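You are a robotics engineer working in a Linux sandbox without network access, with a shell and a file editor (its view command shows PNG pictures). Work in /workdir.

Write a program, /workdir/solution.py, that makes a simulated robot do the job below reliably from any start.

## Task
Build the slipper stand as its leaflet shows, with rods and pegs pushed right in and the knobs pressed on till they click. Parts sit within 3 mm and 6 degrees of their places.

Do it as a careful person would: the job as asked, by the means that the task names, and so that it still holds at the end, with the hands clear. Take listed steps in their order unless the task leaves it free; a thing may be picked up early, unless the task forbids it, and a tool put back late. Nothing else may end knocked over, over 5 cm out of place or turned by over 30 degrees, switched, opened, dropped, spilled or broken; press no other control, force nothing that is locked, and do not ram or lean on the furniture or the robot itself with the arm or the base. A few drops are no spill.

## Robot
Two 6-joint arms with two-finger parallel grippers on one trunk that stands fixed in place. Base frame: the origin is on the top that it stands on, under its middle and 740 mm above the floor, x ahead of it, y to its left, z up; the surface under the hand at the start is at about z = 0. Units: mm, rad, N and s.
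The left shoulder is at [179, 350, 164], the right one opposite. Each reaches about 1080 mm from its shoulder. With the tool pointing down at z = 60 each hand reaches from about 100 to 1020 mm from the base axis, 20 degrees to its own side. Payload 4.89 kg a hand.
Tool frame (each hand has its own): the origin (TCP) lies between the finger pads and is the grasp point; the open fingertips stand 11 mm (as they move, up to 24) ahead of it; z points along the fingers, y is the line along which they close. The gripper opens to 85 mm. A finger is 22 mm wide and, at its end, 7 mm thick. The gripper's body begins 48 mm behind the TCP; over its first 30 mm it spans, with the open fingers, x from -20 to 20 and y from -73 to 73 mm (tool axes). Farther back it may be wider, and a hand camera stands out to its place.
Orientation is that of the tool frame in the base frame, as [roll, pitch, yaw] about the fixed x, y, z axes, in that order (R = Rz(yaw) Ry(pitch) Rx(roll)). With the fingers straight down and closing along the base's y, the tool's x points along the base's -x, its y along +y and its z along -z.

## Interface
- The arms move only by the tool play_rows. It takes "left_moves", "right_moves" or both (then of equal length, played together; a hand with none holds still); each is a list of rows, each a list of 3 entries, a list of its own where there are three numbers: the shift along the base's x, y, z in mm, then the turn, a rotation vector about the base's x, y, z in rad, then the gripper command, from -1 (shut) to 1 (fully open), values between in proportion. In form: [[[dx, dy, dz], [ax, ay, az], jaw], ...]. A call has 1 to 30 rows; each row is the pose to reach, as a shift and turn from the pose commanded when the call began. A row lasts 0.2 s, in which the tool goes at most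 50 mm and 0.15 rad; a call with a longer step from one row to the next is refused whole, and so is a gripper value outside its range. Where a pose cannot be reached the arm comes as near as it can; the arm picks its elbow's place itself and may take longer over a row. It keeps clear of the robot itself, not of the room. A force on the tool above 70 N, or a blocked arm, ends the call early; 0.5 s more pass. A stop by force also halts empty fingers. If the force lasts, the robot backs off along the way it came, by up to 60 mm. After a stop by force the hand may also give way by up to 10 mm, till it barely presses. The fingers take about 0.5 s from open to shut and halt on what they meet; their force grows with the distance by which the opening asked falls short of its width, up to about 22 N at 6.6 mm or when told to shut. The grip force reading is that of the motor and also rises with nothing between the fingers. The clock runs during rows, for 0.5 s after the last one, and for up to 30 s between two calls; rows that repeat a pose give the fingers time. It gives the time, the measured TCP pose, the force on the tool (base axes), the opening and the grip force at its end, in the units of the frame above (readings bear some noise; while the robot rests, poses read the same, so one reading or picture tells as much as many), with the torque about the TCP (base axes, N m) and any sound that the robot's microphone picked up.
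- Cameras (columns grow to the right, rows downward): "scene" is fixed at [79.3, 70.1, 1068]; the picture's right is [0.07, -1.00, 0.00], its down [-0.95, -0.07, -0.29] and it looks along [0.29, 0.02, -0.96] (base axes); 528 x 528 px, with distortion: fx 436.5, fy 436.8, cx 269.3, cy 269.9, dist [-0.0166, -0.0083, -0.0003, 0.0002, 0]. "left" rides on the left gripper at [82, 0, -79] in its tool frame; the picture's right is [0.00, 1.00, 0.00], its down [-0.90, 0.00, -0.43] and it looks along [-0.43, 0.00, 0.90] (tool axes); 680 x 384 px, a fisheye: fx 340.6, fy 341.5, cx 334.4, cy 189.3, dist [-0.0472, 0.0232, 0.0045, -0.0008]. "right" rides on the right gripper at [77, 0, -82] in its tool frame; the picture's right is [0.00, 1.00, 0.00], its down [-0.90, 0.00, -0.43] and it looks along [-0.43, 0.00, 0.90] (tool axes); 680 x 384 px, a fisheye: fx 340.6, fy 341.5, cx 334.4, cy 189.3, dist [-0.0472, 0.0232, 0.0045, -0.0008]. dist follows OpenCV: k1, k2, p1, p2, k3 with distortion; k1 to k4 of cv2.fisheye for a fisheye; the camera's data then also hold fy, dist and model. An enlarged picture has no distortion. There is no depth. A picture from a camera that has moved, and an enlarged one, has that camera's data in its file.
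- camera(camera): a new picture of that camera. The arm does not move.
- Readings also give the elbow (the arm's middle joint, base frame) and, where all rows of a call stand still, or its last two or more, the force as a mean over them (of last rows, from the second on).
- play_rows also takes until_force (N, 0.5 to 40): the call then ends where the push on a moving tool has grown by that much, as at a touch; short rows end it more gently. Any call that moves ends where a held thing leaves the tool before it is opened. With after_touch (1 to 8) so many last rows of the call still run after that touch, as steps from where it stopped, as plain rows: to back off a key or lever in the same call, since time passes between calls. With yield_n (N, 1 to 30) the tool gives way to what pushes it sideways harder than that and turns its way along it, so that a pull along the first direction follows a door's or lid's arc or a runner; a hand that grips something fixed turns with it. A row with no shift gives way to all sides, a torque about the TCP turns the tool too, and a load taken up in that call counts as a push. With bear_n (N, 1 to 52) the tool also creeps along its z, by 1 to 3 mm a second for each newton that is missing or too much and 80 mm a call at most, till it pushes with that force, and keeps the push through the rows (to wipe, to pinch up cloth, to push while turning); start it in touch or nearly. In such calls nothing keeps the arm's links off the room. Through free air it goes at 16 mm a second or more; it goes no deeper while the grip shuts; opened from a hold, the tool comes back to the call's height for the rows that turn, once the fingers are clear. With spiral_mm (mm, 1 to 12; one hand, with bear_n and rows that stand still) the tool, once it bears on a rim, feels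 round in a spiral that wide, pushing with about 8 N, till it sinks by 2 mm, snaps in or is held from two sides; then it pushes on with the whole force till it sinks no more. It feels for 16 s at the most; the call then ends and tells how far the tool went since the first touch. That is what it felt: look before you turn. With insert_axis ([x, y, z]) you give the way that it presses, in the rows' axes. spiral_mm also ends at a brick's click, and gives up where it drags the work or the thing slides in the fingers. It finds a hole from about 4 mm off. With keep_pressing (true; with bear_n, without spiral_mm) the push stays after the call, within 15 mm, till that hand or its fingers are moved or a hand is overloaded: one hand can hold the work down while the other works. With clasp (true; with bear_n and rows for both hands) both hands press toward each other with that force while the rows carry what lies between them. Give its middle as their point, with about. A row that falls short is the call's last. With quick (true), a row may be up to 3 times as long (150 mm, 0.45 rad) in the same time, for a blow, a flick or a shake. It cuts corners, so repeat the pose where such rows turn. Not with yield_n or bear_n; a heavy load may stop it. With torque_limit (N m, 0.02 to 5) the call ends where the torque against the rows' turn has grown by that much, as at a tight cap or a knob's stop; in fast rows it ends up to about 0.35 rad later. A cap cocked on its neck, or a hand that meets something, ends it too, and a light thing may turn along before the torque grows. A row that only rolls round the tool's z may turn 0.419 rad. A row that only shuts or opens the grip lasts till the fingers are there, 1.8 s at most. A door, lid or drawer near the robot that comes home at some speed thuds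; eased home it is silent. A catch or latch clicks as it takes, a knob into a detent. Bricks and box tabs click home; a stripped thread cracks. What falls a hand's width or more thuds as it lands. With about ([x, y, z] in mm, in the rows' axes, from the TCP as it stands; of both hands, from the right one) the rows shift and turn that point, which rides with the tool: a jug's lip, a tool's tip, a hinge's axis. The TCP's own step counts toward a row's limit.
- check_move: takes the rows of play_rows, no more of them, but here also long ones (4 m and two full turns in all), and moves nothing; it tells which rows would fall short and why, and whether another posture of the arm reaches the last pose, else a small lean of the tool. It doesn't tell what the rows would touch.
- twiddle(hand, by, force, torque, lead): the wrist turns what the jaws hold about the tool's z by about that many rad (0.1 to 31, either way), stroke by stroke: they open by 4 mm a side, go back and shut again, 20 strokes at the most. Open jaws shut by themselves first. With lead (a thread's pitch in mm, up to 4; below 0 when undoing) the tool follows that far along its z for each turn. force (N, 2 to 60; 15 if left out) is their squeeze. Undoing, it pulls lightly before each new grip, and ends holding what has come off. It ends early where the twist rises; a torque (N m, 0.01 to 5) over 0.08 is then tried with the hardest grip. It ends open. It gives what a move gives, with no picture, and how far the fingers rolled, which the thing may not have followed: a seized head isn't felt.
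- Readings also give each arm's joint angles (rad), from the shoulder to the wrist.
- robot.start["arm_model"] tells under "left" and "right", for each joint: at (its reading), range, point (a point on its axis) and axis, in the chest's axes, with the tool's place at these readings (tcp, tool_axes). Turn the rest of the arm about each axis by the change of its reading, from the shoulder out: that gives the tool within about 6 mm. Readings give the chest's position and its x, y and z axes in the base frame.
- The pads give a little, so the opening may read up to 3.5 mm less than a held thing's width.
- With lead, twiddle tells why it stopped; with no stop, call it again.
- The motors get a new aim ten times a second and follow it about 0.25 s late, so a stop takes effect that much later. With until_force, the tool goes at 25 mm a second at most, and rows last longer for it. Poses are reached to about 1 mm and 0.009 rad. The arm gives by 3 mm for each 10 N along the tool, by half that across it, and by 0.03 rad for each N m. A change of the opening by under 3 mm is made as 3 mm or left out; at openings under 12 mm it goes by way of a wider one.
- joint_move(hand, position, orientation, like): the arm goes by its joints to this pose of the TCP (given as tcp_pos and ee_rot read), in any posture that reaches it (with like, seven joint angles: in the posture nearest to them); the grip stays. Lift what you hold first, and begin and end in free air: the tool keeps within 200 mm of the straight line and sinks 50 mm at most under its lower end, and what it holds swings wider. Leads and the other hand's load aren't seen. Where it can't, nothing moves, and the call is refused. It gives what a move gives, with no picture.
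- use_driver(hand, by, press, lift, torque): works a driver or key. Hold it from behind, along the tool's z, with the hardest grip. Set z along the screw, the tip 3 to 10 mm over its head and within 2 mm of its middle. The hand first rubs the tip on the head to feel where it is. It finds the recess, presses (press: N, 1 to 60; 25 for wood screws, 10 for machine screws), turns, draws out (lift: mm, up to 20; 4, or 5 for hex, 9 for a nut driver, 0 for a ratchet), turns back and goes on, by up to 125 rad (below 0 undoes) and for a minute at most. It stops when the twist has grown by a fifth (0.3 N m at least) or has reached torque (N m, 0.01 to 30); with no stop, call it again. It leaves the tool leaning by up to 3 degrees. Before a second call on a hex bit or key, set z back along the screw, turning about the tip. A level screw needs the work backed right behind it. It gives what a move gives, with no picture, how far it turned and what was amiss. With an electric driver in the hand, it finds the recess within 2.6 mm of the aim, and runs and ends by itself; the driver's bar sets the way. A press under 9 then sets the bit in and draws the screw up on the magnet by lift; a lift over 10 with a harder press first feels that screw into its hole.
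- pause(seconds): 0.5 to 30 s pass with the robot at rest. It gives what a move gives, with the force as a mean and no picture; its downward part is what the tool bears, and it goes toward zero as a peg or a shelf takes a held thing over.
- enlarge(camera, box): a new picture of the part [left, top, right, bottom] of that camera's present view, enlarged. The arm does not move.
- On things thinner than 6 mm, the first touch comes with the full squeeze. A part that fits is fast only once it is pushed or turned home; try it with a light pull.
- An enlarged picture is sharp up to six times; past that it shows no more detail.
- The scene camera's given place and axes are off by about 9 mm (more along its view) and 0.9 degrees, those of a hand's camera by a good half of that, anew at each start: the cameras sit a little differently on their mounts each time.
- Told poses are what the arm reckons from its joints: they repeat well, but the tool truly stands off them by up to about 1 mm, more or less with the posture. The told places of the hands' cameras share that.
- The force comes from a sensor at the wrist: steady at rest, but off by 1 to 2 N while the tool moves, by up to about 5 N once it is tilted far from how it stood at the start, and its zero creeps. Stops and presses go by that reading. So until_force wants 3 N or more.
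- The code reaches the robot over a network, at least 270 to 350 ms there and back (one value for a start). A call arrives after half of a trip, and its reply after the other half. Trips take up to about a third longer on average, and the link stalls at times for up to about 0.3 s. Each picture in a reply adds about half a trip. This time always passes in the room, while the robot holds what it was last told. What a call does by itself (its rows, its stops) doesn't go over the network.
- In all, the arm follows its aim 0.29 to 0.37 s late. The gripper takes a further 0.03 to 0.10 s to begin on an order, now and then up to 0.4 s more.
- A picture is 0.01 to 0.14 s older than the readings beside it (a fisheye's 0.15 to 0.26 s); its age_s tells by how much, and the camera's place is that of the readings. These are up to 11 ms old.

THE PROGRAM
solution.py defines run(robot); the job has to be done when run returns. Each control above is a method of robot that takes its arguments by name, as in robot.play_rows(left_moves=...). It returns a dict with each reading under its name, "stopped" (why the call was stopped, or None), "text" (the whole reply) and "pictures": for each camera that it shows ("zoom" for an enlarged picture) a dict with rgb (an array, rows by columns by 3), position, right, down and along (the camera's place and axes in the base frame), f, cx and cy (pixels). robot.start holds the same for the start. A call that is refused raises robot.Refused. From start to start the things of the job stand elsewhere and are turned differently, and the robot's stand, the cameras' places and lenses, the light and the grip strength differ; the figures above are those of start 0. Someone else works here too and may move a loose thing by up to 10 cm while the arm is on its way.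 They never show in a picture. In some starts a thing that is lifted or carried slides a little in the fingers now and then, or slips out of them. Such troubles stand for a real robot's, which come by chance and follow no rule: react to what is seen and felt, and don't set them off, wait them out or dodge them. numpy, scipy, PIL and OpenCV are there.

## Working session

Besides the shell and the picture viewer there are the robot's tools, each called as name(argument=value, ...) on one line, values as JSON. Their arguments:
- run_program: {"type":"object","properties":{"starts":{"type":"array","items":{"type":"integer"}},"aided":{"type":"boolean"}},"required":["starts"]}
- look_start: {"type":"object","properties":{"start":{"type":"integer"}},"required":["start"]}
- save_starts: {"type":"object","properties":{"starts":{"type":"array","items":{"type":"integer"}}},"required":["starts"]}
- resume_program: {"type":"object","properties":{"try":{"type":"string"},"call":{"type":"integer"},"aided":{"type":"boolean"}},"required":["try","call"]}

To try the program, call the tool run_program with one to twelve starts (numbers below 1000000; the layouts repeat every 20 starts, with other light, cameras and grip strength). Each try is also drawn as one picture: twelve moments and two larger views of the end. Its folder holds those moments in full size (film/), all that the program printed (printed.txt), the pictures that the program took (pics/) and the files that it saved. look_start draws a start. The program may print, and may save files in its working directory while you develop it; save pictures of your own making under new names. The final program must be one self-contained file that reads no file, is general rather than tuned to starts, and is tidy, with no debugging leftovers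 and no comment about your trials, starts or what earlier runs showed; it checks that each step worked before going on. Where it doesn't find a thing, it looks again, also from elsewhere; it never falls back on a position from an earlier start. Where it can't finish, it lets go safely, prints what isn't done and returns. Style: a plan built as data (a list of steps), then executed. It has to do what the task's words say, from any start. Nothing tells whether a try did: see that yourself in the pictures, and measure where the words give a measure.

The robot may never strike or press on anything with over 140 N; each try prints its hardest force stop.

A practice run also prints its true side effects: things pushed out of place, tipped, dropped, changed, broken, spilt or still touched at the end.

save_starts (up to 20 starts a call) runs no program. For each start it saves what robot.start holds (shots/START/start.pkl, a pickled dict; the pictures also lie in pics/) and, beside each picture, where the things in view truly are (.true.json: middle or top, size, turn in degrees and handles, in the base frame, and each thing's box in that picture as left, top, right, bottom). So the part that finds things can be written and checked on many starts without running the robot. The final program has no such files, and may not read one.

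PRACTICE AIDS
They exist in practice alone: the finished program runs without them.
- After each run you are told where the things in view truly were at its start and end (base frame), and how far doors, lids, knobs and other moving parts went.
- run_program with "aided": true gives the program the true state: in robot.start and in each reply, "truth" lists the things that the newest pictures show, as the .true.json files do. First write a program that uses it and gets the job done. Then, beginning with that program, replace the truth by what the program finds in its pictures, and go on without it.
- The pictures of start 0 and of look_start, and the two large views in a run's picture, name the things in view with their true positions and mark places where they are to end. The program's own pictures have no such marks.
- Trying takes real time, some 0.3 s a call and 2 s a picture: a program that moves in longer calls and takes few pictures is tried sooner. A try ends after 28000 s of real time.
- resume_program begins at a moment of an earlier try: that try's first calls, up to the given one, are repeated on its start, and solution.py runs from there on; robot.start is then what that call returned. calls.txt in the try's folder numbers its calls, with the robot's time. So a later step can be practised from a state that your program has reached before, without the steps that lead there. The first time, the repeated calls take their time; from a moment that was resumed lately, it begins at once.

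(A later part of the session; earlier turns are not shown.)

```bash
cd /workdir && cat src/d_parts.py src/e_hand.py
```

```text
# ---------------------------------------------------------------- the kit
# The stand's frame lies under the middle of the base, x to the right and y to the back as seen
# from the label. Rods and pegs point along their -x; a knob's bore opens toward its +x.

BASE_TOP, RECESS_FLOOR, BOARD_X = 24.0, 18.0, 81.0
ROD_Y, ROD_Z, ROD_END = 54.0, 116.0, 105.0
RAIL_Z, PEG_Z, PEG_END = 134.0, 152.8, 120.0

BASE = (Shape(10).block(105, 75, 0, BASE_TOP, foot=False).rim(0, 66, 61, BASE_TOP)
        .rim(-BOARD_X, 6.55, 40.55, BASE_TOP).rim(BOARD_X, 6.55, 40.55, BASE_TOP))
PLATE = Shape(8).rim(0, 65, 60, 6).solid((-65, -60, 0), (65, 60, 6)).solid((-52, -5, 6), (52, 5, 30))
BOARD = Shape(8).block(6, 70, 0, 110).block(6, 13, 110, 138, False, False).block(6, 40, -16, 0, top=False)
for face in (-6, 6):
    BOARD.ring(face, -ROD_Y, 92, 5.75).ring(face, ROD_Y, 92, 5.75).ring(face, 0, 128.8, 4.75)
ROD = Shape(6).tube(-99.5, 85, 5).tube(85, 101.5, 9.5).ring(85, 0, 0, 9.5).ring(-103, 0, 0, 2.5).ring(103, 0, 0, 8)
PEG = Shape(4).tube(-27, 10, 4).tube(10, 28.5, 7.5).ring(10, 0, 0, 7.5).ring(-30, 0, 0, 2).ring(30, 0, 0, 6)
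KNOB = Shape(4).tube(-9.5, 12.5, 11).ring(12.5, 0, 0, 11).ring(-9.5, 0, 0, 11).ring(-12.5, 0, 0, 8)
RAIL = (Shape(7).block(100, 22, 0, 14, foot=False).rim(0, 45.8, 2.6, 14)
        .rim(-BOARD_X, 6.6, 13.6, 14).rim(BOARD_X, 6.6, 13.6, 14))
SIGN = Shape(5).block(45, 2, 0, 32)


def ramp(x, zero, one):
    return ((x - zero) / (one - zero)).clip(0, 1)


def tint(rgb, cast=(0.0, 0.0)):
    """Red over green and green over blue as logarithms, less the camera's cast, and lightness."""
    c = np.log(np.asarray(rgb, np.float32) + 8)
    return c[..., 0] - c[..., 1] - cast[0], c[..., 1] - c[..., 2] - cast[1], c.mean(-1)


def red(a, b, light):
    return ramp(a - b, 0.0, 0.12) * ramp(a, 0.1, 0.2)


def bright_red(a, b, light):
    return ramp(a - b, 0.25, 0.55)


def brass(a, b, light):
    return ramp(b, 0.55, 0.8) * ramp(b - a, 0.25, 0.45)


def wood(a, b, light):
    return ramp(a, 0.04, 0.12) * ramp(b - a, 0.02, 0.12) * ramp(b, 0.9, 0.7)


def green(a, b, light):
    return ramp(a, -0.02, -0.08)


def black(a, b, light):
    return ramp(a, -0.08, -0.03) * ramp(np.maximum(a, b), 0.3, 0.2) * ramp(light, 0.1, -0.15)


def white(a, b, light):
    return ramp(a, -0.08, -0.03) * ramp(np.maximum(a, b), 0.36, 0.26) * ramp(light, -0.1, 0.25)


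@dataclass(frozen=True)
class Kind:
    """A kind of thing as it lies ready."""
    name: str
    shape: Shape
    colour: Callable
    rest: float             # height of its frame
    level: float            # height at which its outline is seen from above
    outline: tuple          # rectangles (x from, x to, half width) that it fills
    holes: tuple = ()       # rectangles within them
    period: float = 180.0   # turn after which it looks the same
    round: bool = False


KINDS = {k.name: k for k in (
    Kind("tray", Shape(), green, 0, 12, ((-146, 146, 123.5),)),
    Kind("base", BASE, red, 0, 24, ((-105, 105, 75),), ((-66, 66, 61), (-87.5, -74.5, 40.5), (74.5, 87.5, 40.5))),
    Kind("heel plate", PLATE, black, 5, 11, ((-65, 65, 60),)),
    Kind("side board", BOARD, wood, 22, 132, ((-6, 6, 70),)),
    Kind("rod", ROD, brass, 22.3, 22.3, ((-103, 85, 5), (85, 103, 9.5)), period=360, round=True),
    Kind("knob", KNOB, black, 22.3, 22.3, ((-12.5, 12.5, 11),), round=True),
    Kind("cross rail", RAIL, red, 13, 26, ((-100, 100, 22),), ((-87.5, -74.5, 13.6), (74.5, 87.5, 13.6))),
    Kind("peg", PEG, bright_red, 22.3, 22.3, ((-30, 10, 4), (10, 30, 7.5)), period=360, round=True),
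    Kind("sign", SIGN, white, 6, 38, ((-45, 45, 2),)))}


def spot(kind, view, centre, radius, cast):
    """Where things of this kind lie within `radius` of a point: (score, pose), the best first."""
    size = max(max(abs(v) for v in r) for r in kind.outline)
    scale = 2.0 if size > 80 and not kind.round else 1.5
    n = int((radius + 1.3 * size) / scale)
    x, y = np.meshgrid(*[np.arange(-n, n + 1) * scale] * 2)
    ground = np.dstack([x + centre[0], y + centre[1], 0 * x + kind.level])
    uv = view.project(ground)
    blur = 0.4 * norm(uv[n, n + 1] - uv[n, n]) + 0.3
    rgb = view.sample(cv2.GaussianBlur(view.rgb.astype(np.float32), (0, 0), blur), uv)
    inside = ((uv > 0) & (uv < np.array(view.rgb.shape[1::-1]) - 1)).all(2)
    a, b, light = tint(rgb, cast)
    colour = kind.colour(a, b, light - np.median(tint(view.rgb[::8, ::8])[2])) * inside
    layers = np.dstack([light, 1.5 * a, 1.5 * b, colour]).astype(np.float32)
    best, best_yaw = np.zeros(x.shape, np.float32), np.zeros(x.shape)

    def mean_over(image, x0, x1, y0, y1):
        """At each pixel, the mean over a rectangle that lies so from it."""
        box = cv2.blur(image, (max(1, round((x1 - x0) / scale)), max(1, round((y1 - y0) / scale))))
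        return np.roll(box, (-round((y0 + y1) / 2 / scale), -round((x0 + x1) / 2 / scale)), (0, 1))

    for yaw in np.arange(0, kind.period, np.clip(np.degrees(1.6 * scale / size), 1.5, 8)):
        turn = cv2.getRotationMatrix2D((n, n), yaw, 1.0)
        turned = cv2.warpAffine(layers, turn, x.shape)
        dx, dy = (norm(cv2.Sobel(turned[..., :3], -1, *d, scale=0.25), axis=2) for d in ((1, 0), (0, 1)))
        across_x, across_y = ((p - q).clip(0) for p, q in ((dx, dy), (dy, dx)))
        across_x = cv2.dilate(across_x / (across_x + 0.06), np.ones((1, 3), np.uint8))
        across_y = cv2.dilate(across_y / (across_y + 0.06), np.ones((3, 1), np.uint8))
        sides = []
        for x0, x1, half in kind.outline + kind.holes:
            sides += [((x1 - x0) ** 0.5, mean_over(across_y, x0, x1, s, s)) for s in (-half, half)]
            sides += [((2 * half) ** 0.5, mean_over(across_x, s, s, -half, half)) for s in (x0, x1)]
        edges = sum(w * m for w, m in sides) / sum(w for w, _ in sides)
        colour = np.ascontiguousarray(turned[..., 3])
        filled = sum(mean_over(colour, x0, x1, -half, half) for x0, x1, half in kind.outline) / len(kind.outline)
        if kind.colour is not wood:
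            x0, x1, half = kind.outline[0][0] - 8, kind.outline[-1][1] + 8, kind.outline[-1][2] + 8
            filled *= 1 - 0.8 * (sum(mean_over(colour, x0, x1, s, s) for s in (-half, half))
                                 + sum(mean_over(colour, s, s, -half, half) for s in (x0, x1))) / 4
        score = cv2.warpAffine(edges * np.sqrt(filled.clip(0)), turn, x.shape, flags=cv2.WARP_INVERSE_MAP)
        best_yaw[score > best] = yaw
        best = np.maximum(best, score)
    best[np.hypot(x, y) > radius] = 0
    found = []
    for _ in range(4):
        i = np.unravel_index(best.argmax(), best.shape)
        found.append((float(best[i]), frame(*ground[i][:2], kind.rest, best_yaw[i])))
        local = apply(inv(found[-1][1]), ground)
        for x0, x1, half in kind.outline:
            best[(abs(local[..., 0] - (x0 + x1) / 2) < max(x1 - x0, 35)) & (abs(local[..., 1]) < half + 20)] = 0
    return found


def colour_cast(view):
    """How far this camera's colours are off, judged by the table's wood."""
    a, b, _ = tint(view.rgb[::4, ::4])
    table = (a > 0.1) & (b > a) & (b < 0.65)
    return (np.median(a[table]) - 0.25, np.median(b[table]) - 0.36) if table.any() else (0.0, 0.0)


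# ---------------------------------------------------------------- the hands

FINGERS_DOWN = np.diag([-1.0, 1.0, -1.0, 1.0])
CAMERA_AT = np.array([77.0, 0.0, -81.0])
CAMERA_PITCH = 25.5
FULL_OPEN = 85.0


class Trouble(Exception):
    """Something did not go as planned."""


def tool(x=0.0, y=0.0, z=0.0, yaw=0.0, tilt=0.0, roll=0.0):
    """A tool frame with the fingers down and the camera looking toward `yaw`."""
    return frame(x, y, z, yaw, tilt, roll) @ FINGERS_DOWN


def tool_yaw(T):
    return heading(frame(yaw=-90) @ T[:, [1, 0, 2, 3]])


def fingertip(width):
    """How far the fingertips stand ahead of the TCP at this opening."""
    return 57.15 * np.sqrt(1 - (width / 114.3 - 0.087) ** 2) - 33.3


def gripper_shape(width):
    shape, tip = Shape().solid((-40, -75, -200), (22, 75, -46)), fingertip(width)
    for side in (-1, 1):
        inner, outer = sorted([side * (width / 2 - 0.5), side * (width / 2 + 15)])
        shape.solid((-12, inner, -48), (12, outer, tip + 1.5))
        inner, outer = sorted([side * max(width / 2 - 8, 4), side * 75])
        shape.solid((-20, inner, -48), (20, outer, tip - 36))
    return shape


class Hand:
    """One arm. Its frames are in the world: what the arm tells, with its calibrated errors removed."""

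    def __init__(self, robot, side):
        self.robot, self.side = robot, side
        self.sign = 1 if side == "left" else -1
        self.axis = np.array(robot.start["arm_model"][side]["point"][0][:2])
        self.mount_error, self.shift_error, self.lean_error = np.eye(4), np.zeros(3), np.zeros(3)
        self.snapped = False
        self.read(robot.start)
        self.aim, self.aim_known, self.opening = self.told, True, FULL_OPEN
        self.lens = View(robot.start["pictures"][side])
        self.mount = inv(self.told) @ self.lens.pose
        self.load = None

    def read(self, reply):
        def own(name):
            return np.array(reply[f"{self.side}_{name}"], float)
        self.told = frame(*own("tcp_pos"), *np.degrees(own("ee_rot")[::-1]))
        self.force, self.torque = own("contact_force"), own("ft_torque")
        self.width, self.joints = float(own("gripper_width")), own("joint angles")
        self.snapped |= any("snap" in line for line in reply.get("text", "").splitlines() if "heard" in line)

    def to_world(self, told):
        T = shifted(told, self.shift_error)
        T[:3, :3] = Rotation.from_rotvec(self.lean_error).as_matrix() @ T[:3, :3]
        return T

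    def to_told(self, world):
        T = shifted(world, -self.shift_error)
        T[:3, :3] = Rotation.from_rotvec(-self.lean_error).as_matrix() @ T[:3, :3]
        return T

    @property
    def pose(self):
        return self.to_world(self.told)

    @property
    def goal(self):
        return self.to_world(self.aim)

    def wrist_turn(self, pose):
        """Where the last joint stands at this pose, in degrees, counted the way that yaw is."""
        x, y = pose[:2, 3] - 142 * pose[:2, 2] - self.axis
        pan = np.arctan2(y, x) + self.sign * np.arcsin(min(1.0, 133 / np.hypot(x, y)))
        return wrap(tool_yaw(pose) - np.degrees(pan))

    def line(self, start, end, step=45.0):
        """Frames along a straight move that turns the way in which the wrist has room."""
        turn = wrap(tool_yaw(end) - tool_yaw(start))
        turn += 360 * round((self.wrist_turn(end) - self.wrist_turn(start) - turn) / 360)
        rest = Rotation.from_matrix((inv(start) @ frame(yaw=-turn) @ end)[:3, :3]).as_rotvec()
        shift = end[:3, 3] - start[:3, 3]
        count = int(max(1, np.ceil(norm(shift) / step), np.ceil((abs(np.radians(turn)) + norm(rest)) / 0.14)))
        path = []
        for k in np.arange(1, count + 1) / count:
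            T = frame(yaw=k * turn) @ start @ twist(np.r_[0, 0, 0, k * rest])
            T[:3, 3] = start[:3, 3] + k * shift
            path.append(T)
        return path

    def rows(self, path):
        jaw = float(np.clip(2 * self.opening / FULL_OPEN - 1, -1, 1))
        told = [self.to_told(T) for T in path]
        return [[(T[:3, 3] - self.aim[:3, 3]).tolist(),
                 Rotation.from_matrix(T[:3, :3] @ self.aim[:3, :3].T).as_rotvec().tolist(), jaw] for T in told]

    def play(self, path, **options):
        """Run along the frames. Returns why the hand stopped short, or None."""
        for first in range(0, len(path), 20):
            part, start = path[first:first + 20], self.aim
            reply = self.robot.play_rows(**{f"{self.side}_moves": self.rows(part)}, **options)
            self.read(reply)
            self.aim = self.to_told(part[-1])
            short = reply["stopped"] or ("out of reach" if "out of reach" in reply["text"] else None)
            self.aim_known &= not short and "bear_n" not in options
            if short and "until_force" in options:
                way = unit(self.aim[:3, 3] - start[:3, 3])
                self.aim = shifted(self.aim, way * (way @ (self.told[:3, 3] - self.aim[:3, 3])))
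            elif short or "bear_n" in options:
                self.aim = self.told
            if short:
                return short
        return None

    def settle(self):
        """After a stop the commanded pose is in doubt. A move by the joints, on the spot, sets it anew."""
        if not self.aim_known:
            self.aim, self.aim_known = self.told, True
            self.read(self.robot.joint_move(
                hand=self.side, position=self.aim[:3, 3].tolist(), like=self.joints.tolist(),
                orientation=Rotation.from_matrix(self.aim[:3, :3]).as_euler("xyz").tolist()))

    def move(self, *goals, step=45.0):
        """Go through free air by straight lines."""
        path = [self.goal]
        for goal in goals:
            path += self.line(path[-1], goal, step)
        short = self.play(path[1:])
        if short:
            raise Trouble(f"the {self.side} hand was stopped: {short}")

    def feel(self, shift, force, step=3.0):
        """Move by `shift` until the push has grown by `force`. Returns whether it met something."""
        return bool(self.play(self.line(self.goal, shifted(self.goal, shift), step), until_force=force))

    def turn_to(self, goal, point, axis):
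        """Take up a frame exactly. The arm ignores small turns, so it first rolls a little about an axis."""
        about = frame(*apply(goal, point))
        self.move(about @ twist(np.r_[0, 0, 0, 0.026 * axis]) @ inv(about) @ goal, goal)

    def home_in(self, goal, point):
        """Without turning, bring a point of the tool's frame to where the goal would have it."""
        return self.feel(apply(goal, point) - apply(self.pose, point), 5, 5)

    def set_opening(self, opening):
        self.opening = opening
        self.play([self.goal] * 3)

    def rest(self, seconds=0.5):
        self.read(self.robot.pause(seconds=seconds))

    def reaches(self, *goals):
        path = [self.goal]
        for goal in goals:
            path += self.line(path[-1], goal, 400)
        return "every row is in reach" in self.robot.check_move(
            **{f"{self.side}_moves": self.rows(path[1:][::-1][::len(path) // 30 + 1][::-1])})["text"]

    def camera_at(self, told):
        return self.to_world(told) @ self.mount @ self.mount_error

    def snap(self, points):
        """An enlarged picture of the part of the camera's view that holds these points."""
        self.lens.pose = self.camera_at(self.told)
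        uv, size = self.lens.project(points), np.array(self.lens.rgb.shape[1::-1])
        low, high = (uv.min(0) - 8).clip(0, size - 40), (uv.max(0) + 8).clip(40, size)
        box = [int(v) for v in np.r_[low, np.maximum(high, low + 40)]]
        view = View(self.robot.enlarge(camera=self.side, box=box)["pictures"]["zoom"])
        self.told = view.tcp = view.pose @ inv(self.mount)
        view.pose = self.camera_at(self.told)
        view.blockers.append((gripper_shape(self.width), self.pose))
        return view


def vantage(target, distance, yaw, tilt=0.0, above=10.0):
    """The tool frame from which the camera sees a point `above` degrees above its axis."""
    T = tool(yaw=yaw, tilt=tilt)
    angle = np.radians(CAMERA_PITCH - above)
    sight = CAMERA_AT + distance * np.array([-np.sin(angle), 0, np.cos(angle)])
    return shifted(T, np.array(target, float) - T[:3, :3] @ sight)
```

```bash
cd /workdir && sed -n 1,330p src/f_job.py
```

```text
# ---------------------------------------------------------------- the job

SAFE_Z = 260.0


def square(centre, half):
    return np.array(centre, float) + [(i * half, j * half, 0) for i in (-1, 1) for j in (-1, 1)]


def border(pose, half_x, half_y):
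    """Points round a level rectangle."""
    return apply(pose, Shape(10).rim(0, half_x, half_y, 0).points)


def box_of(shape, pose, margin=8.0):
    """Corners of a box round a thing."""
    low, high = shape.corners.min(0) - margin, shape.corners.max(0) + margin
    return apply(pose, list(itertools.product(*zip(low, high))))


@dataclass(frozen=True)
class Hold:
    """How a kind of part is gripped: across its y, from above."""
    x: float          # where along it
    tips: float       # height of the fingertips in its frame
    width: float
    opening: float
    yaw: float        # 180 has the camera on its +x side
    rise: float       # how far it is lifted to come free


HOLDS = {
    "heel plate": Hold(0, 9, 10, 40, 180, 30),
    "side board": Hold(0, 114, 26, 50, 180, 40),
    "rod": Hold(96, -8, 19, 34, 180, 30),
    "knob": Hold(-3, -3.5, 22, 40, 0, 30),
    "cross rail": Hold(0, 1, 44, 60, 180, 30),
    "peg": Hold(20, -1.3, 15, 30, 180, 30),
    "sign": Hold(0, 17, 4, 24, 180, 30)}


@dataclass(frozen=True, eq=False)
class Step:
    title: str
    action: Callable
    kind: str = None
    side: str = "right"
    seat: np.ndarray = None    # where the part ends, in the stand's frame
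    way: tuple = (0, 0, -1)    # along which it goes in
    gates: tuple = ()          # how far it is from its seat where it enters an opening
    short: float = 0.0         # how far from its seat the fingers let go of it
    tip: tuple = (0, 0, 0)     # the point of the part that goes in first


class Job:
    def __init__(self, robot):
        self.robot = robot
        self.hands = {side: Hand(robot, side) for side in ("left", "right")}
        self.left, self.right = self.hands.values()
        self.cast, self.trays = {}, {}
        self.bay = self.stand = self.site = None
        self.obstacles = []
        self.mounted = []

    # ------------------------------------------------------------ getting about

    def travel(self, hand, goal, height=SAFE_Z):
        """Up, across and down."""
        hand.settle()
        here = hand.goal
        z = max(height, min(here[2, 3], goal[2, 3]))
        hand.move(*[shifted(T, UP * (z - T[2, 3])) for T in (here, goal) if T[2, 3] < z - 1], goal)

    def park(self, hand):
        y = self.trays[hand.side][1, 3] if hand.side in self.trays else hand.sign * 380
        goal = tool(380, hand.sign * max(abs(y), 330), 330, hand.sign * 0)
        if hand.sign * (hand.goal[1, 3] - goal[1, 3]) < -30 or self.stand is None:
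            self.travel(hand, goal, 330)

    def other(self, hand):
        return self.right if hand is self.left else self.left

    # ------------------------------------------------------------ finding things

    def snap(self, hand, points):
        view = hand.snap(points)
        view.blockers += [(KINDS[s.kind].shape, self.stand @ s.seat) for s in self.mounted]
        return view

    def overview(self, hand, x, y):
        self.travel(hand, vantage((x, y, 0), 520, 0, 14, 13), 330)
        view = hand.snap(square((x, y, 0), 195))
        self.cast.setdefault(hand.side, colour_cast(view))
        return view

    def survey(self):
        for hand in self.hands.values():
            self.park(hand)
        for hand in self.hands.values():
            centre = np.array([350, 55 + 315 * hand.sign])
            view = self.overview(hand, *centre)
            score, tray = spot(KINDS["tray"], view, centre, 200, self.cast[hand.side])[0]
            if score < 0.4:
                raise Trouble("a tray is not to be seen")
            self.trays[hand.side] = tray @ frame(yaw=180 * (tray[1, 0] > 0))
            self.obstacles.append(border(tray, 148, 125))
            self.obstacles += [border(T, 100, 22) for s, T in
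                               spot(KINDS["cross rail"], view, tray[:2, 3], 200, self.cast[hand.side]) if s > 0.55]
            self.park(hand)
        left, right = self.trays.values()
        self.bay = frame(*(left[:2, 3] + right[:2, 3]) / 2, 0, (heading(left) + heading(right)) / 2)

    def find_base(self):
        """Look for the base between the trays, and then farther round."""
        for x, y in ((0, -60), (0, -170), (-130, -120), (130, -120), (0, 20)):
            centre = apply(self.bay, (x, y, 0))[:2]
            score, pose = spot(KINDS["base"], self.overview(self.right, *centre), centre, 200, self.cast["right"])[0]
            if score > 0.5:
                return pose
        raise Trouble("the base is not to be seen")

    def calibrate(self, hand):
        """Learn where the hand's camera sits and how its arm errs, from views of the base."""
        sightings = []
        for yaw, dx, dy in ((-85, 80, 0), (-85, -60, 0), (0, 0, 0), (85, -60, 0), (85, 80, 0)):
            hand.move(vantage(self.stand[:3, 3] + (dx, dy, BASE_TOP), 300, yaw))
            view = hand.snap(box_of(BASE, self.stand, 16))
            _, rough = spot(KINDS["base"], view, self.stand[:2, 3], 40, self.cast[hand.side])[0]
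            rough = rough @ frame(yaw=180 * round(wrap(heading(self.stand) - heading(rough)) / 180))
            pose, share = max((fit(BASE, shifted(rough, unit(rough[:3, 3] - view.eye) * far), [view], (2, 2, 4, 0.6, 0.6, 1))
                               for far in (-7, 7)), key=lambda found: found[1])
            if share < 0.7:
                raise Trouble("the base is not to be seen")
            edges = Edges(view, BASE, pose, 3)
            sightings.append((view, edges, *edges.nearest(0.7)))

        def misses(p):
            hand.mount_error, hand.lean_error = twist(p[:6]), np.r_[p[6:8], 0]
            base, out = frame(p[8], p[9], 0, p[10]), [p[6:8] * 200]
            for view, edges, offset, weight in sightings:
                expected = apply(view.pose @ inv(hand.camera_at(view.tcp)) @ base, edges.points)
                out.append(np.sqrt(weight) * (((expected - edges.world) * edges.across).sum(1) - offset))
            return np.concatenate(out)

        hand.shift_error = np.zeros(3)
        solution = least_squares(misses, np.r_[np.zeros(8), self.stand[:2, 3], heading(self.stand)],
                                 loss="soft_l1", f_scale=0.2, x_scale="jac")
        misses(solution.x)
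        log("cal", hand.side, solution.x[:3], np.degrees(solution.x[3:8]), solution.x[8:], np.sqrt(np.mean(solution.fun ** 2)))
        return frame(*solution.x[8:10], 0, solution.x[10])

    def label_shows(self, hand, pose):
        """Whether the long side at -y of this pose bears the brass label."""
        hand.move(vantage(apply(pose, (0, -20, BASE_TOP)), 290, heading(pose) + 90, -15))
        view = hand.snap(box_of(BASE, pose))
        x, z = np.meshgrid(np.linspace(-28, 28, 29), np.linspace(8, 16, 5))
        a, b, _ = tint(view.sample(view.rgb, view.project(apply(pose, np.dstack([x, 0 * x - 75, z])))))
        a_side, b_side, _ = tint(view.sample(view.rgb, view.project(apply(pose, np.dstack([x / 2 + 75, 0 * x - 75, z])))))
        log("label", np.median(b - a) - np.median(b_side - a_side))
        return np.median(b - a) - np.median(b_side - a_side) > 0.22

    def sight_stand(self, hand, spread=3.0, view=None):
        """Look at the base and bring its pose up to date."""
        view = view or self.snap(hand, box_of(BASE, self.stand))
        pose, share = follow(BASE, self.stand, [view], (spread, spread, 0.3, 0.03, 0.03, spread / 2))
        if share < 0.6:
            raise Trouble("the base is not where it was")
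        self.stand = self.site = frame(*pose[:2, 3], 0, heading(pose))

    # ------------------------------------------------------------ step 1: the base

    def base_route(self, place):
        """Poses through which the base slides to its place: to the freest spot, round, and on."""
        things = np.vstack(self.obstacles + [border(self.bay @ frame(0, 225), 220, 100), border(frame(), 60, 60)])
        turn = wrap(heading(place) - heading(self.stand))

        def route(pivot):
            a, b = self.stand[:2, 3], place[:2, 3]
            return ([frame(*(a + k * (pivot - a)), 0, heading(self.stand)) for k in np.linspace(0.2, 1, 5)]
                    + [frame(*pivot, 0, heading(self.stand) + k * turn) for k in np.linspace(0, 1, 25)]
                    + [frame(*(pivot + k * (b - pivot)), 0, heading(place)) for k in np.linspace(0.2, 1, 5)])

        def room(pivot):
            gaps = [norm((abs(apply(inv(T), things)[:, :2]) - (105, 75)).clip(0), axis=1).min() for T in route(pivot)]
            return np.minimum(gaps[4:], 25).min() + 0.1 * np.minimum(gaps, 25).mean() - 0.01 * norm(pivot - place[:2, 3])

        pivot = max((apply(self.bay, (x, y, 0))[:2] for x in range(-40, 41, 10) for y in range(-120, 21, 10)), key=room)
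        log("pivot", pivot, room(pivot), turn)
        return [frame(*pivot, 0, heading(self.stand) + k * turn) for k in np.linspace(0, 1, int(abs(turn) / 20) + 2)] + [place]

    def place_base(self, step):
        if self.bay is None:
            self.survey()
        self.stand = self.find_base()
        self.stand = self.calibrate(self.right)
        self.stand = self.stand @ frame(yaw=180 * (self.stand[1, 0] > 0))
        self.stand = self.stand @ frame(yaw=180 * (not self.label_shows(self.right, self.stand)))
        self.slide_base(self.right, self.bay @ frame(0, 15))
        if not self.label_shows(self.right, self.stand):
            raise Trouble("the label is not in front")
        self.park(self.right)
        self.travel(self.left, vantage(apply(self.stand, (0, 0, BASE_TOP)), 300, -85))
        seen = self.calibrate(self.left)
        self.left.shift_error = self.stand[:3, 3] - seen[:3, 3]

    def slide_base(self, hand, place):
        """Pinch the wall between a slot and the base's end, and slide the base to its place."""
        route = self.base_route(place)
        options = []
        for end, yaw in itertools.product((1, -1), (90, -90)):
            grip = tool(end * 96.3, 0, BASE_TOP - 5 + fingertip(17.5), yaw)
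            turns = np.array([hand.wrist_turn(T @ grip) for T in [self.stand] + route])
            if abs(np.diff(turns)).max() < 90 and abs(turns).max() < 165:
                nearest = min(norm((T @ grip)[:2, 3]) for T in [self.stand] + route)
                options.append((min(nearest, 250) - 0.3 * abs(turns).max(), end, yaw, grip))
        for _, _, _, grip in sorted(options, reverse=True):
            if hand.reaches(shifted(self.stand @ grip, 60 * UP), self.stand @ grip, *[T @ grip for T in route]):
                break
        else:
            raise Trouble("no grip on the base is in reach")
        hand.opening = 22
        for height in (130, 14):
            hand.move(shifted(self.stand @ grip, height * UP))
            self.sight_stand(hand)
        hand.move(shifted(self.stand @ grip, 10 * UP))
        if hand.feel(-10 * UP, 6) and hand.pose[2, 3] > grip[2, 3] + 2:
            raise Trouble("the finger missed the base's slot")
        hand.set_opening(0)
        if abs(hand.width - 16.5) > 4:
            raise Trouble("the base is not between the fingers")
        held = grip
        for T in route + [place] * 2:
            hand.move(T @ held, step=12)
            view = hand.snap(box_of(BASE, T, 20))
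            self.stand = max((fit(BASE, hand.pose @ frame(yaw=lag) @ inv(grip), [view], (1.5, 3, 0.3, 0.03, 0.03, 2))
                              for lag in range(-16, 17, 8)), key=lambda found: found[1])[0]
            self.stand = frame(*self.stand[:2, 3], 0, heading(self.stand))
            held = shifted(inv(self.stand) @ hand.goal, 0)
            log("slid", pp(self.stand), "for", pp(T), "held", pp(held))
        hand.move(self.stand @ grip)
        hand.set_opening(23)
        hand.move(shifted(hand.goal, 60 * UP))
        hand.opening = FULL_OPEN
        hand.move(vantage(apply(self.stand, (0, 0, BASE_TOP)), 300, heading(self.stand) + 90))
        self.sight_stand(hand, 8)

    # ------------------------------------------------------------ fetching a part

    def grip_for(self, hand, kind, pose, lean=0.0, flip=0.0):
        hold = HOLDS[kind.name]
        return frame(roll=lean) @ tool(hold.x, 0, hold.tips + fingertip(hold.width), hold.yaw + flip)

    def find(self, hand, kind):
        centre = self.trays[hand.side][:2, 3]
        found = spot(kind, self.overview(hand, *centre), centre, 200, self.cast[hand.side])
        log("found", kind.name, [(round(s, 2), pp(T)) for s, T in found if s > 0.3])
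        loose = sum(s.kind == kind.name and s.side == hand.side and s not in self.mounted for s in PLAN)
        found = [T for s, T in found[:loose] if s > max(0.5, found[0][0] - 0.15) and apply(inv(self.bay), T[:3, 3])[1] < 160]
        if not found:
            raise Trouble(f"no {kind.name} is to be seen")
        pose = min(found, key=lambda T: hand.sign * T[1, 3])
        if kind.period == 180:
            pose = pose @ frame(yaw=180 * (pose[1, 0] > 0))
        return pose

    def fetch(self, hand, kind):
        hold = HOLDS[kind.name]
        pose = self.find(hand, kind)
        for lean in (0, 8, -8, 14, -14, 20, -20, 28, -28, 38, -38) if kind.round else (0,):
            grip = self.grip_for(hand, kind, pose, lean)
            if hand.reaches(shifted(pose @ grip, 120 * UP), pose @ grip):
                break
        else:
            raise Trouble(f"the {kind.name} is out of reach")
        log("lean", lean, round(norm((pose @ grip)[:2, 3] - hand.axis)))
        hand.opening = hold.opening
        views = []
        for back, spread in ((130, (4, 4, 1, 0.3, 0.3, 4)), (45, (1.5, 1.5, 1, 0.5, 0.5, 1.5))):
            hand.move(pose @ grip @ frame(z=-back))
            views.append(hand.snap(box_of(kind.shape, pose, 15)))
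            pose, share = fit(kind.shape, pose, views, spread)
            if share < 0.4:
                raise Trouble(f"the {kind.name} is not where it was")
        pose = frame(*pose[:3, 3], heading(pose))
        hand.move(pose @ grip @ frame(z=-28))
        if hand.feel(28 * (pose @ grip)[:3, 2], 5, 5):
            log("touched early", untwist(inv(pose @ grip) @ hand.pose))
        hand.set_opening(0)
        log("width", hand.width, "force", hand.force)
        hand.load = inv(hand.pose) @ pose
        hand.move(shifted(hand.goal, hold.rise * UP), step=10)
        hand.rest()
        log("width", hand.width, "force", hand.force, hand.torque)
        if abs(hand.width - hold.width) > 4:
            raise Trouble(f"the {kind.name} is not in the hand")

    def sight_load(self, hand, kind, also=np.zeros((0, 3))):
        """Look at the part in the hand and bring its place there up to date."""
        view = self.snap(hand, np.vstack([box_of(kind.shape, hand.pose @ hand.load), also]))
        pose, share = follow(kind.shape, hand.pose @ hand.load, [view], (3, 0.5, 3, 0.3, 3, 0.5))
        if share < 0.5:
            pose, share = max((fit(kind.shape, hand.pose @ frame(pitch=turn) @ hand.load, [view], (5, 0.5, 5, 0.3, 3, 0.5))
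                               for turn in range(-18, 19, 6)), key=lambda found: found[1])
        if share < 0.4 or abs(hand.width - HOLDS[kind.name].width) > 4:
            raise Trouble(f"the {kind.name} is not in the hand as it was")
        hand.load = inv(hand.pose) @ pose
        log("load", pp(hand.load), round(share, 2))
        view.blockers.append((kind.shape, pose))
        return view

    # ------------------------------------------------------------ lining a part up

    def gap(self, hand, step):
        """How far the held part's tip still has to go."""
        return (apply(step.seat, step.tip) - apply(inv(self.site) @ hand.pose @ hand.load, step.tip)) @ step.way

    def before(self, hand, step, distance):
        """The tool's frame that has the held part lined up this far before its seat."""
        seat = self.site @ shifted(step.seat, -distance * np.array(step.way))
        if KINDS[step.kind].round:
            down = inv(hand.load)[:3, 2]
            seat = seat @ frame(roll=-np.degrees(np.arctan2(down[1], -down[2])))
        return seat @ inv(hand.load)

    def witness(self, hand, step, gate):
        """The other hand's camera measures the rod against the hole that it enters next, from two sides."""
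        other, views = self.other(hand), []
        hole = apply(step.seat, step.tip) - gate * np.array(step.way)
        board = self.stand @ frame(np.copysign(BOARD_X, hole[0]), 0, BASE_TOP)
        for lean in (27, -27):
```

```bash
cd /workdir && sed -n 330,610p src/f_job.py; cat x2.py dbg.py mk.sh s.sh g.sh v.py
```

```text
        for lean in (27, -27):
            goal = self.stand @ frame(*hole, roll=lean + 0.1 * hole[1]) @ vantage((10, 0, 0), 200, 180, 10, 3)
            self.travel(other, goal, 240 if norm(goal[:2, 3] - other.goal[:2, 3]) < 130 else 300)
            view = self.snap(other, apply(self.stand, square(hole + (35, 0, 0), 75)))
            view.blockers = view.blockers[:1] + [(ROD, hand.pose @ hand.load)]
            seen, share = follow(BOARD, board, [view], (2, 2, 1, 1, 1.5, 0.5))
            if share < 0.5:
                raise Trouble("the side board is not where it was")
            there = apply(self.stand, hole)
            log("board off", apply(inv(self.stand) @ seen @ inv(board), there) - hole, round(share, 2))
            view.pose = shifted(view.pose, there - apply(seen @ inv(board), there))
            view.blockers[1:] = [(BOARD, self.stand @ frame(x, 0, BASE_TOP)) for x in (-BOARD_X, BOARD_X)]
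            views.append(view)
        pose, share = fit(ROD, hand.pose @ hand.load, views, (1.5, 1.5, 2.5, 0.03, 1.2, 0.5))
        if share < 0.5:
            raise Trouble("the rod is not to be seen")
        log("witness", apply(inv(self.stand) @ pose, step.tip), "own", apply(inv(self.stand) @ hand.pose @ hand.load, step.tip), round(share, 2))
        hand.load = inv(hand.pose) @ pose

    def look(self, hand, step, gate):
        """Measure the held part and, where it shows, what the part goes into."""
        kind = KINDS[step.kind]
        if kind.round:
            self.sight_load(hand, kind)
            if step.kind == "rod":
                self.witness(hand, step, gate)
        elif step.kind == "sign":
            rail = self.site @ frame(z=RAIL_Z)
            rail, share = follow(RAIL, rail, [self.sight_load(hand, kind, box_of(RAIL, rail))], (2, 1, 0.3, 0.1, 0.1, 0.5))
            if share < 0.5:
                raise Trouble("the cross rail is not where it was")
            self.site = frame(*rail[:2, 3], 0, heading(rail))
        elif step.kind == "cross rail":
            self.sight_load(hand, kind)
        else:
            self.sight_stand(hand, 2, self.sight_load(hand, kind, box_of(BASE, self.stand)))

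    def line_up(self, hand, step, gate):
        """Bring the part's tip, truly aligned, to just before an opening."""
        tip, way = np.array(step.tip), self.stand[:3, :3] @ step.way
        self.look(hand, step, gate)
        for _ in range(3):
            hand.turn_to(self.before(hand, step, gate + 9), apply(hand.load, tip), way)
            self.look(hand, step, gate)
            if norm(untwist(inv(self.before(hand, step, gate)) @ hand.pose)[3:]) < 0.03:
                break
        for distance in (5.5, 2):
            if hand.home_in(self.before(hand, step, gate + distance), apply(hand.load, tip)):
                break
        log("lined", pp(inv(self.site) @ hand.pose @ hand.load), apply(inv(self.site) @ hand.pose @ hand.load, tip))

    def advance(self, hand, step, gap):
        """Push the part on until it is this far from its seat. Returns whether it got there."""
        hand.feel(self.stand[:3, :3] @ step.way * (self.gap(hand, step) - (gap or -3)), 5, 6)
        log("part", pp(inv(self.site) @ hand.pose @ hand.load), round(self.gap(hand, step), 1))
        return self.gap(hand, step) < gap + 2.5

    def withdraw(self, hand, step, gap):
        hand.feel(self.stand[:3, :3] @ step.way * min(0, self.gap(hand, step) - gap), 15, 6)

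    def pass_gate(self, hand, step, gate, end):
        """Put the part's tip through an opening. What stops on the rim feels round, or is lined up anew."""
        for _ in range(3):
            self.line_up(hand, step, gate)
            if self.advance(hand, step, end):
                return
            if step.way[2]:
                hand.play([hand.goal] * 5, bear_n=10, spiral_mm=3)
                log("spiral", pp(inv(self.site) @ hand.pose @ hand.load), round(self.gap(hand, step), 1))
                if self.gap(hand, step) < end + 2.5:
                    return
            self.withdraw(hand, step, gate + 12)
            if gate == step.gates[0]:
                hand.settle()
        raise Trouble(f"the {step.kind} does not go in")

    # ------------------------------------------------------------ pressing

    def prop(self, hand, point, way, run):
        """Bring the side of the shut fingers to a point of the stand, along `way`."""
        way = np.array(way, float)
        goal = self.stand @ tool(*point - 11 * way + UP * (fingertip(0) - 7), 180 * (way[0] < 0))
        start = shifted(goal, -run * self.stand[:3, :3] @ way)
        hand.opening = 0
        self.travel(hand, shifted(start, 25 * UP), 200)
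        if hand.feel(-25 * UP, 5, 5):
            raise Trouble("something is in the fingers' way")
        hand.feel(goal[:3, 3] - hand.goal[:3, 3], 4, 3)
        log("prop", pp(inv(self.stand) @ hand.pose))

    def leave(self, hand, way):
        back = shifted(hand.goal, -10 * self.stand[:3, :3] @ way)
        hand.move(back, shifted(back, 70 * UP))

    def play_both(self, goals):
        reply = self.robot.play_rows(**{f"{hand.side}_moves": hand.rows([T] * 3) for hand, T in goals.items()})
        for hand, T in goals.items():
            hand.read(reply)
            hand.aim = hand.told if reply["stopped"] else hand.to_told(T)

    def squeeze(self, end, force):
        """The right hand holds its fingers at `end` while the left closes in, until a snap or that force."""
        way = self.stand[:3, 0]
        idle = (self.right.force - self.left.force) @ way / 2
        for _ in range(14):
            back = np.clip(end + 11 - apply(inv(self.stand), self.right.pose[:3, 3])[0], -2, 2)
            self.play_both({self.left: shifted(self.left.goal, 1.2 * way), self.right: shifted(self.right.goal, back * way)})
            push = (self.right.force - self.left.force) @ way / 2 - min(idle, 0)
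            log("sq", round(back, 1), round(push, 1), round(apply(inv(self.stand), self.left.pose[:3, 3])[0], 1), self.left.snapped)
            if self.left.snapped or push > force:
                break
        self.play_both({hand: hand.pose for hand in self.hands.values()})
        return push

    # ------------------------------------------------------------ checking

    def inspect(self, hand, steps, limit=2.5):
        """Look at the stand. Returns those of the steps whose part is not in its seat."""
        self.park(self.other(hand))
        hand.opening = FULL_OPEN
        for aside in (0, 35 * hand.sign, -20 * hand.sign):
            self.travel(hand, vantage(apply(self.stand, (0, 0, 70)), 330, heading(self.stand) + 90 - aside, -8), 260)
            view = self.snap(hand, apply(self.stand, list(itertools.product((-125, 125), (-80, 80), (0, 170)))))
            self.sight_stand(hand, 3, view)
            steps = [step for step in steps if not self.offset(view, step) < limit]
            if not steps:
                break
        return steps

    def offset(self, view, step):
        """How far a part is from its seat."""
        seat, kind = self.stand @ step.seat, KINDS[step.kind]
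        every, view.blockers = view.blockers, [(shape, T) for shape, T in view.blockers if not np.allclose(T, seat, atol=8)]
        spread = (0.5, 0.5, 1, 0.3, 2, 0.3) if kind.shape is BOARD else (3, 1, 1, 0.3, 0.5, 0.5)
        pose, share = follow(kind.shape, seat, [view], spread)
        view.blockers = every
        middle = kind.shape.corners.mean(0)
        log("is", step.title, pp(inv(seat) @ pose), round(share, 2))
        return norm(apply(pose, middle) - apply(seat, middle)) if share > 0.45 else np.inf

    # ------------------------------------------------------------ the steps

    def bring(self, step):
        """Have the step's part in the hand, before its first opening."""
        hand = self.hands[step.side]
        if hand.load is None:
            self.park(self.other(hand))
            self.fetch(hand, KINDS[step.kind])
        self.site = self.stand
        self.travel(hand, self.before(hand, step, step.gates[0] + 30), 230)
        return hand

    def release(self, hand, step):
        hand.load = None
        hand.set_opening(HOLDS[step.kind].opening)
        hand.move(shifted(hand.goal, 60 * UP))
        if step not in self.mounted:
            self.mounted.append(step)

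    def confirm(self, hand, step, limit=6.0):
        if self.inspect(hand, [step], limit):
            raise Trouble(f"the {step.kind} is not in its seat")

    def lower(self, step):
        """A part that goes in from above."""
        if step not in self.mounted:
            hand = self.bring(step)
            self.pass_gate(hand, step, step.gates[0], 0)
            self.release(hand, step)
        self.confirm(self.hands[step.side], step)

    def slide_in(self, step):
        """A rod or a peg: threaded by its head, and pushed the rest of the way with the shut fingers."""
        hand, way = self.hands[step.side], self.stand[:3, :3] @ step.way
        if step not in self.mounted:
            self.bring(step)
            for gate in step.gates:
                if gate < step.gates[0]:
                    self.other(hand).move(shifted(self.other(hand).goal, way * (step.gates[0] - gate)))
                    if not self.advance(hand, step, gate + 15):
                        raise Trouble(f"the {step.kind} is stuck")
                self.pass_gate(hand, step, gate, step.short if gate == step.gates[-1] else gate - 20)
            self.release(hand, step)
            self.park(self.other(hand))
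        end = KINDS[step.kind].shape.corners[:, 0].max() + 1.5
        self.prop(hand, apply(step.seat, (end, 0, 0)), step.way, step.short + 10)
        self.leave(hand, step.way)
        self.confirm(hand, step)

    def press_on(self, step):
        """A knob: the right hand backs the rod's head while the left presses the knob on till it snaps."""
        head = np.array([ROD_END, step.seat[1, 3], ROD_Z])
        if step not in self.mounted:
            hand = self.bring(step)
            hand.snapped = False
            self.prop(self.right, head, LEFT, 14)
            self.pass_gate(hand, step, step.gates[0], 4)
            self.squeeze(ROD_END, 22)
            self.release(hand, step)
        elif not self.left.snapped:
            self.prop(self.right, head, LEFT, 14)
        if not self.left.snapped:
            self.prop(self.left, apply(step.seat, (-14.5, 0, 0)), RIGHT, 14)
            self.squeeze(ROD_END, 40)
            self.leave(self.left, RIGHT)
        self.leave(self.right, LEFT)
        if not self.left.snapped:
            raise Trouble("the knob did not snap on")
        self.confirm(self.left, step, 8)

    def straighten(self, step):
        """Stand the side boards upright by pinching each tenon where it belongs."""
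        hand, boards = self.hands[step.side], [s for s in self.mounted if s.kind == "side board"]
        self.inspect(hand, [])
        for board in boards:
            grip = self.stand @ board.seat @ tool(0, 0, 124 + fingertip(12), 90)
            hand.opening = 44
            self.travel(hand, shifted(grip, 35 * UP), 230)
            if hand.feel(-35 * UP, 5, 5):
                raise Trouble("something is in the fingers' way")
            hand.set_opening(0)
            hand.set_opening(30)
            hand.move(shifted(hand.goal, 45 * UP))
        if self.inspect(hand, boards, 1.8):
            raise Trouble("a side board leans")

    def push_pegs(self, step):
        """Both hands push the pegs right in, which also stands the frame upright."""
        self.left.snapped = False
        for hand, way in ((self.right, LEFT), (self.left, RIGHT)):
            self.prop(hand, np.array([-way[0] * PEG_END, 0, PEG_Z]), way, 12)
        push = self.squeeze(PEG_END, 7)
        self.leave(self.left, RIGHT)
        self.leave(self.right, LEFT)
        if push < 5 or self.inspect(self.right, [s for s in self.mounted if s.kind == "peg"]):
            raise Trouble("a peg is not right in")

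    def review(self, step):
        """Measure every part. A frame that leans is stood up again."""
        if self.inspect(self.right, self.mounted, 2.0):
            self.push_pegs(step)
            amiss = self.inspect(self.right, self.mounted, 3.0)
            if amiss:
                raise Trouble("not in its seat: " + ", ".join(s.title for s in amiss))
        self.park(self.right)

    # ------------------------------------------------------------ when a step fails

    def recover(self, step):
        """Get both hands clear of the work. A part that is still held stays in the hand."""
        for hand in self.hands.values():
            hand.rest()
            if hand.load is not None and abs(hand.width - HOLDS[step.kind].width) > 4:
                hand.load = None
        hand = self.hands[step.side]
        if hand.load is not None and norm((hand.pose @ hand.load - self.stand @ step.seat)[:3, 3]) < step.gates[0] + 25:
            self.withdraw(hand, step, step.gates[0] + 30)
        for hand in self.hands.values():
            if hand.load is None and hand.pose[2, 3] < 220:
                hand.set_opening(min(FULL_OPEN, hand.width + 8))
                hand.feel(UP * (230 - hand.pose[2, 3]), 15, 6)


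LEFT, RIGHT = (-1, 0, 0), (1, 0, 0)
PLAN = [
    Step("base, label to the front", Job.place_base),
    Step("heel plate", Job.lower, "heel plate", "left", frame(z=RECESS_FLOOR), gates=(6,)),
    Step("right side board", Job.lower, "side board", "left", frame(BOARD_X, 0, BASE_TOP), gates=(16,), tip=(0, 0, -16)),
    Step("left side board", Job.lower, "side board", "left", frame(-BOARD_X, 0, BASE_TOP), gates=(16,), tip=(0, 0, -16)),
    Step("back rod", Job.slide_in, "rod", "right", frame(2, ROD_Y, ROD_Z), LEFT, (188, 26), 10, (-103, 0, 0)),
    Step("front rod", Job.slide_in, "rod", "right", frame(2, -ROD_Y, ROD_Z), LEFT, (188, 26), 10, (-103, 0, 0)),
    Step("back knob", Job.press_on, "knob", "left", frame(-99.5, ROD_Y, ROD_Z), RIGHT, (16,), 0, (12.5, 0, 0)),
    Step("front knob", Job.press_on, "knob", "left", frame(-99.5, -ROD_Y, ROD_Z), RIGHT, (16,), 0, (12.5, 0, 0)),
    Step("side boards upright", Job.straighten),
    Step("cross rail", Job.lower, "cross rail", "right", frame(z=RAIL_Z), gates=(33,)),
    Step("right peg", Job.slide_in, "peg", "right", frame(90, 0, PEG_Z), LEFT, (27,), 8, (-30, 0, 0)),
    Step("left peg", Job.slide_in, "peg", "left", frame(-90, 0, PEG_Z, 180), RIGHT, (27,), 8, (-30, 0, 0)),
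    Step("pegs right in", Job.push_pegs),
    Step("sign", Job.lower, "sign", "right", frame(z=RAIL_Z + 5), gates=(9,)),
    Step("last check", Job.review),
]
def run(robot):
    import traceback
    job=Job(Spy(robot)) if not RESUME else load_state(Spy(robot),RESUME)
    out=[]
    try:
        for i,step in enumerate(PLAN):
            if i<FIRST or i>LAST: continue
            for attempt in range(TRIES):
                print('=== step',i,step.title)
                try:
                    step.action(job,step)
                    break
                except (Trouble,robot.Refused) as e:
                    print('TROUBLE',e); out.append('%d:%s'%(i,str(e)[:70]))
                    job.recover(step)
            else: out.append('GAVE UP'); break
            save_state(job,str(i))
    except Exception: print(traceback.format_exc()[-900:]); out.append('CRASH')
    print(' '*3000); print(out)
import pickle, os
np.set_printoptions(precision=2,suppress=True,linewidth=200)
def pp(T): return '(%.1f %.1f %.1f|y%.1f p%.1f r%.1f)'%(*T[:3,3],*Rotation.from_matrix(T[:3,:3]).as_euler('ZYX',degrees=True))
class Spy:
    """logs calls, saves pictures and the job's state"""
    def __init__(s,robot): s.r=robot; s.start=robot.start; s.n=0; s.Refused=robot.Refused; s.truth=None
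    def __getattr__(s,k):
        f=getattr(s.r,k)
        def g(**kw):
            r=f(**kw); s.n+=1; s.truth=r.get('truth',s.truth)
            if k=='play_rows':
                h='left' if 'left_moves' in kw else 'right'
                o={a:b for a,b in kw.items() if not a.endswith('moves')}
                extra=[l for l in r['text'].split('\n') if not l.startswith(('left_','right_','chest','t:','right joints','left joints'))]
                print('   #%d %s n%d'%(s.n,h[0],len(kw[h+'_moves'])),o or '',r[h+'_tcp_pos'],'F',r[h+'_contact_force'],'M',r[h+'_ft_torque'],'w',r[h+'_gripper_width'],' / '.join(extra).replace('the force on the tool changed by as much as was asked; the commanded pose now lies on the row\'s line, as far along as the tool got','TOUCH')[:330])
            return r
        return g
_fit=fit; _nfit=[0]
def fit(shape,guess,views,spread,*a,**k):
    r=_fit(shape,guess,views,spread,*a,**k); _nfit[0]+=1
    name=[n for n,v in globals().items() if v is shape and n.isupper()]; name=name[0] if name else 'X'
    d=untwist(inv(guess)@r[0])
    print('   fit%03d %s%s %s %.2f'%(_nfit[0],name,'~'*bool(k),pp(r[0]),r[1]))
    out=[]
    for v in views:
        out.append(dict(jpg=cv2.imencode('.jpg',v.rgb,[1,93])[1],pose=v.pose,f=v.f,centre=v.centre,blockers=[(b.solids,T) for b,T in v.blockers]))
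    pickle.dump(dict(name=name,guess=guess,spread=spread,views=out,pose=r[0],share=r[1]),open('fit%03d.pkl'%_nfit[0],'wb'))
    return r
def log(*a): print(*a)
def load_state(robot,path):
    d,hs=pickle.load(open(path,'rb'))
    job=Job.__new__(Job); job.__dict__.update(d); job.robot=robot; job.hands={}
    for s,v in hs.items():
        h=Hand.__new__(Hand); h.__dict__.update(v); h.robot=robot; job.hands[s]=h
        L=View.__new__(View); L.__dict__.update(v['lens']); h.lens=L
    job.left,job.right=job.hands['left'],job.hands['right']
    robot.n=d.get('ncall',248)
    job.mounted=[PLAN[i] for i in d['mounted_i']]
    return job
def save_state(job,tag):
    d={k:v for k,v in job.__dict__.items() if k not in('robot','hands','left','right','mounted')}
    d['ncall']=job.robot.n
    d['mounted_i']=[PLAN.index(s) for s in job.mounted]
    hs={s:{k:(v if k!='lens' else {a:b for a,b in v.__dict__.items() if a!='tones'}) for k,v in h.__dict__.items() if k not in('robot','reply')} for s,h in job.hands.items()}
    print('STATE',tag,'after call',job.robot.n)
    pickle.dump((d,hs),open('state_%s.pkl'%tag,'wb'))
#!/bin/bash
# mk.sh first last tries [resume-run-folder]
cd /workdir
R=None; [ -n "$4" ] && R="'/workdir/runs/$4/state_$(($1-1)).pkl'"
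echo "FIRST,LAST,TRIES,RESUME=$1,$2,$3,$R" > /tmp/cfg.py
./build.sh src/[f-z]_*.py dbg.py /tmp/cfg.py ${X:-x2.py}
#!/bin/bash
# s.sh run step [from] [count] : compact log of a step
awk "/=== step $2 /{f=1} /STATE $2 /{f=0} f" /workdir/runs/$1/printed.txt | sed -E 's/M \[[^]]*\]//; s/\{.until_force.: ([0-9]+)\}/uf\1/; s/stopped in row ([0-9]+) \([a-z]+ hand\)/row\1/; s/  +/ /g' | grep -vE "${X:-^$}" | cut -c1-${W:-150} | tail -n +${3:-1} | head -${4:-40}
#!/bin/bash
# g.sh run [extra pattern]
grep -E "TROUBLE|===|bear_n|TOUCH|heard|STATE|Error|^[a-z]${2:+|$2}" /workdir/runs/$1*/printed.txt | grep -vE '^(found|width|cal|label|pivot|slid)' | cut -c1-${W:-200}
exec(open('/workdir/dev.py').read())
def load_fit(run,n):
    d=pickle.load(open(sorted(glob.glob(f'/workdir/runs/{run}*/fit{int(n):03d}.pkl'))[0],'rb'))
    vs=[]
    for x in d['views']:
        v=View.__new__(View); v.rgb=cv2.imdecode(x['jpg'],1); v.pose=x['pose']; v.f=x['f']; v.centre=x['centre']; v.fisheye=None
        v.blockers=[]
        for sol,T in x['blockers']:
            s=Shape(); s.solids=sol; v.blockers.append((s,T))
        v.tones=cv2.GaussianBlur(v.rgb.astype(np.float32),(0,0),1.0)+25; vs.append(v)
    d['views']=vs; return d
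def bright(im,g=0.6): return (255*(im/255.)**g).astype(np.uint8)
if __name__=='__main__':
    ims=[]
    for a in sys.argv[3:]:
        raw=a.endswith('r'); a=a.rstrip('r'); n,_,k=a.partition('.')
        d=load_fit(sys.argv[1],n); v=d['views'][int(k or -1)]
        im=bright(np.ascontiguousarray(v.rgb[:,:,::-1]),0.7)
        if not raw: im=overlay(v,globals()[d['name']] if d['name'] in globals() else BASE,d['pose'],im)
        cv2.putText(im,a,(5,25),0,0.8,(0,255,0),2); ims.append(im)
    size=int(sys.argv[2]); sheet(ims,min(len(ims),1400//size),size=size)
```

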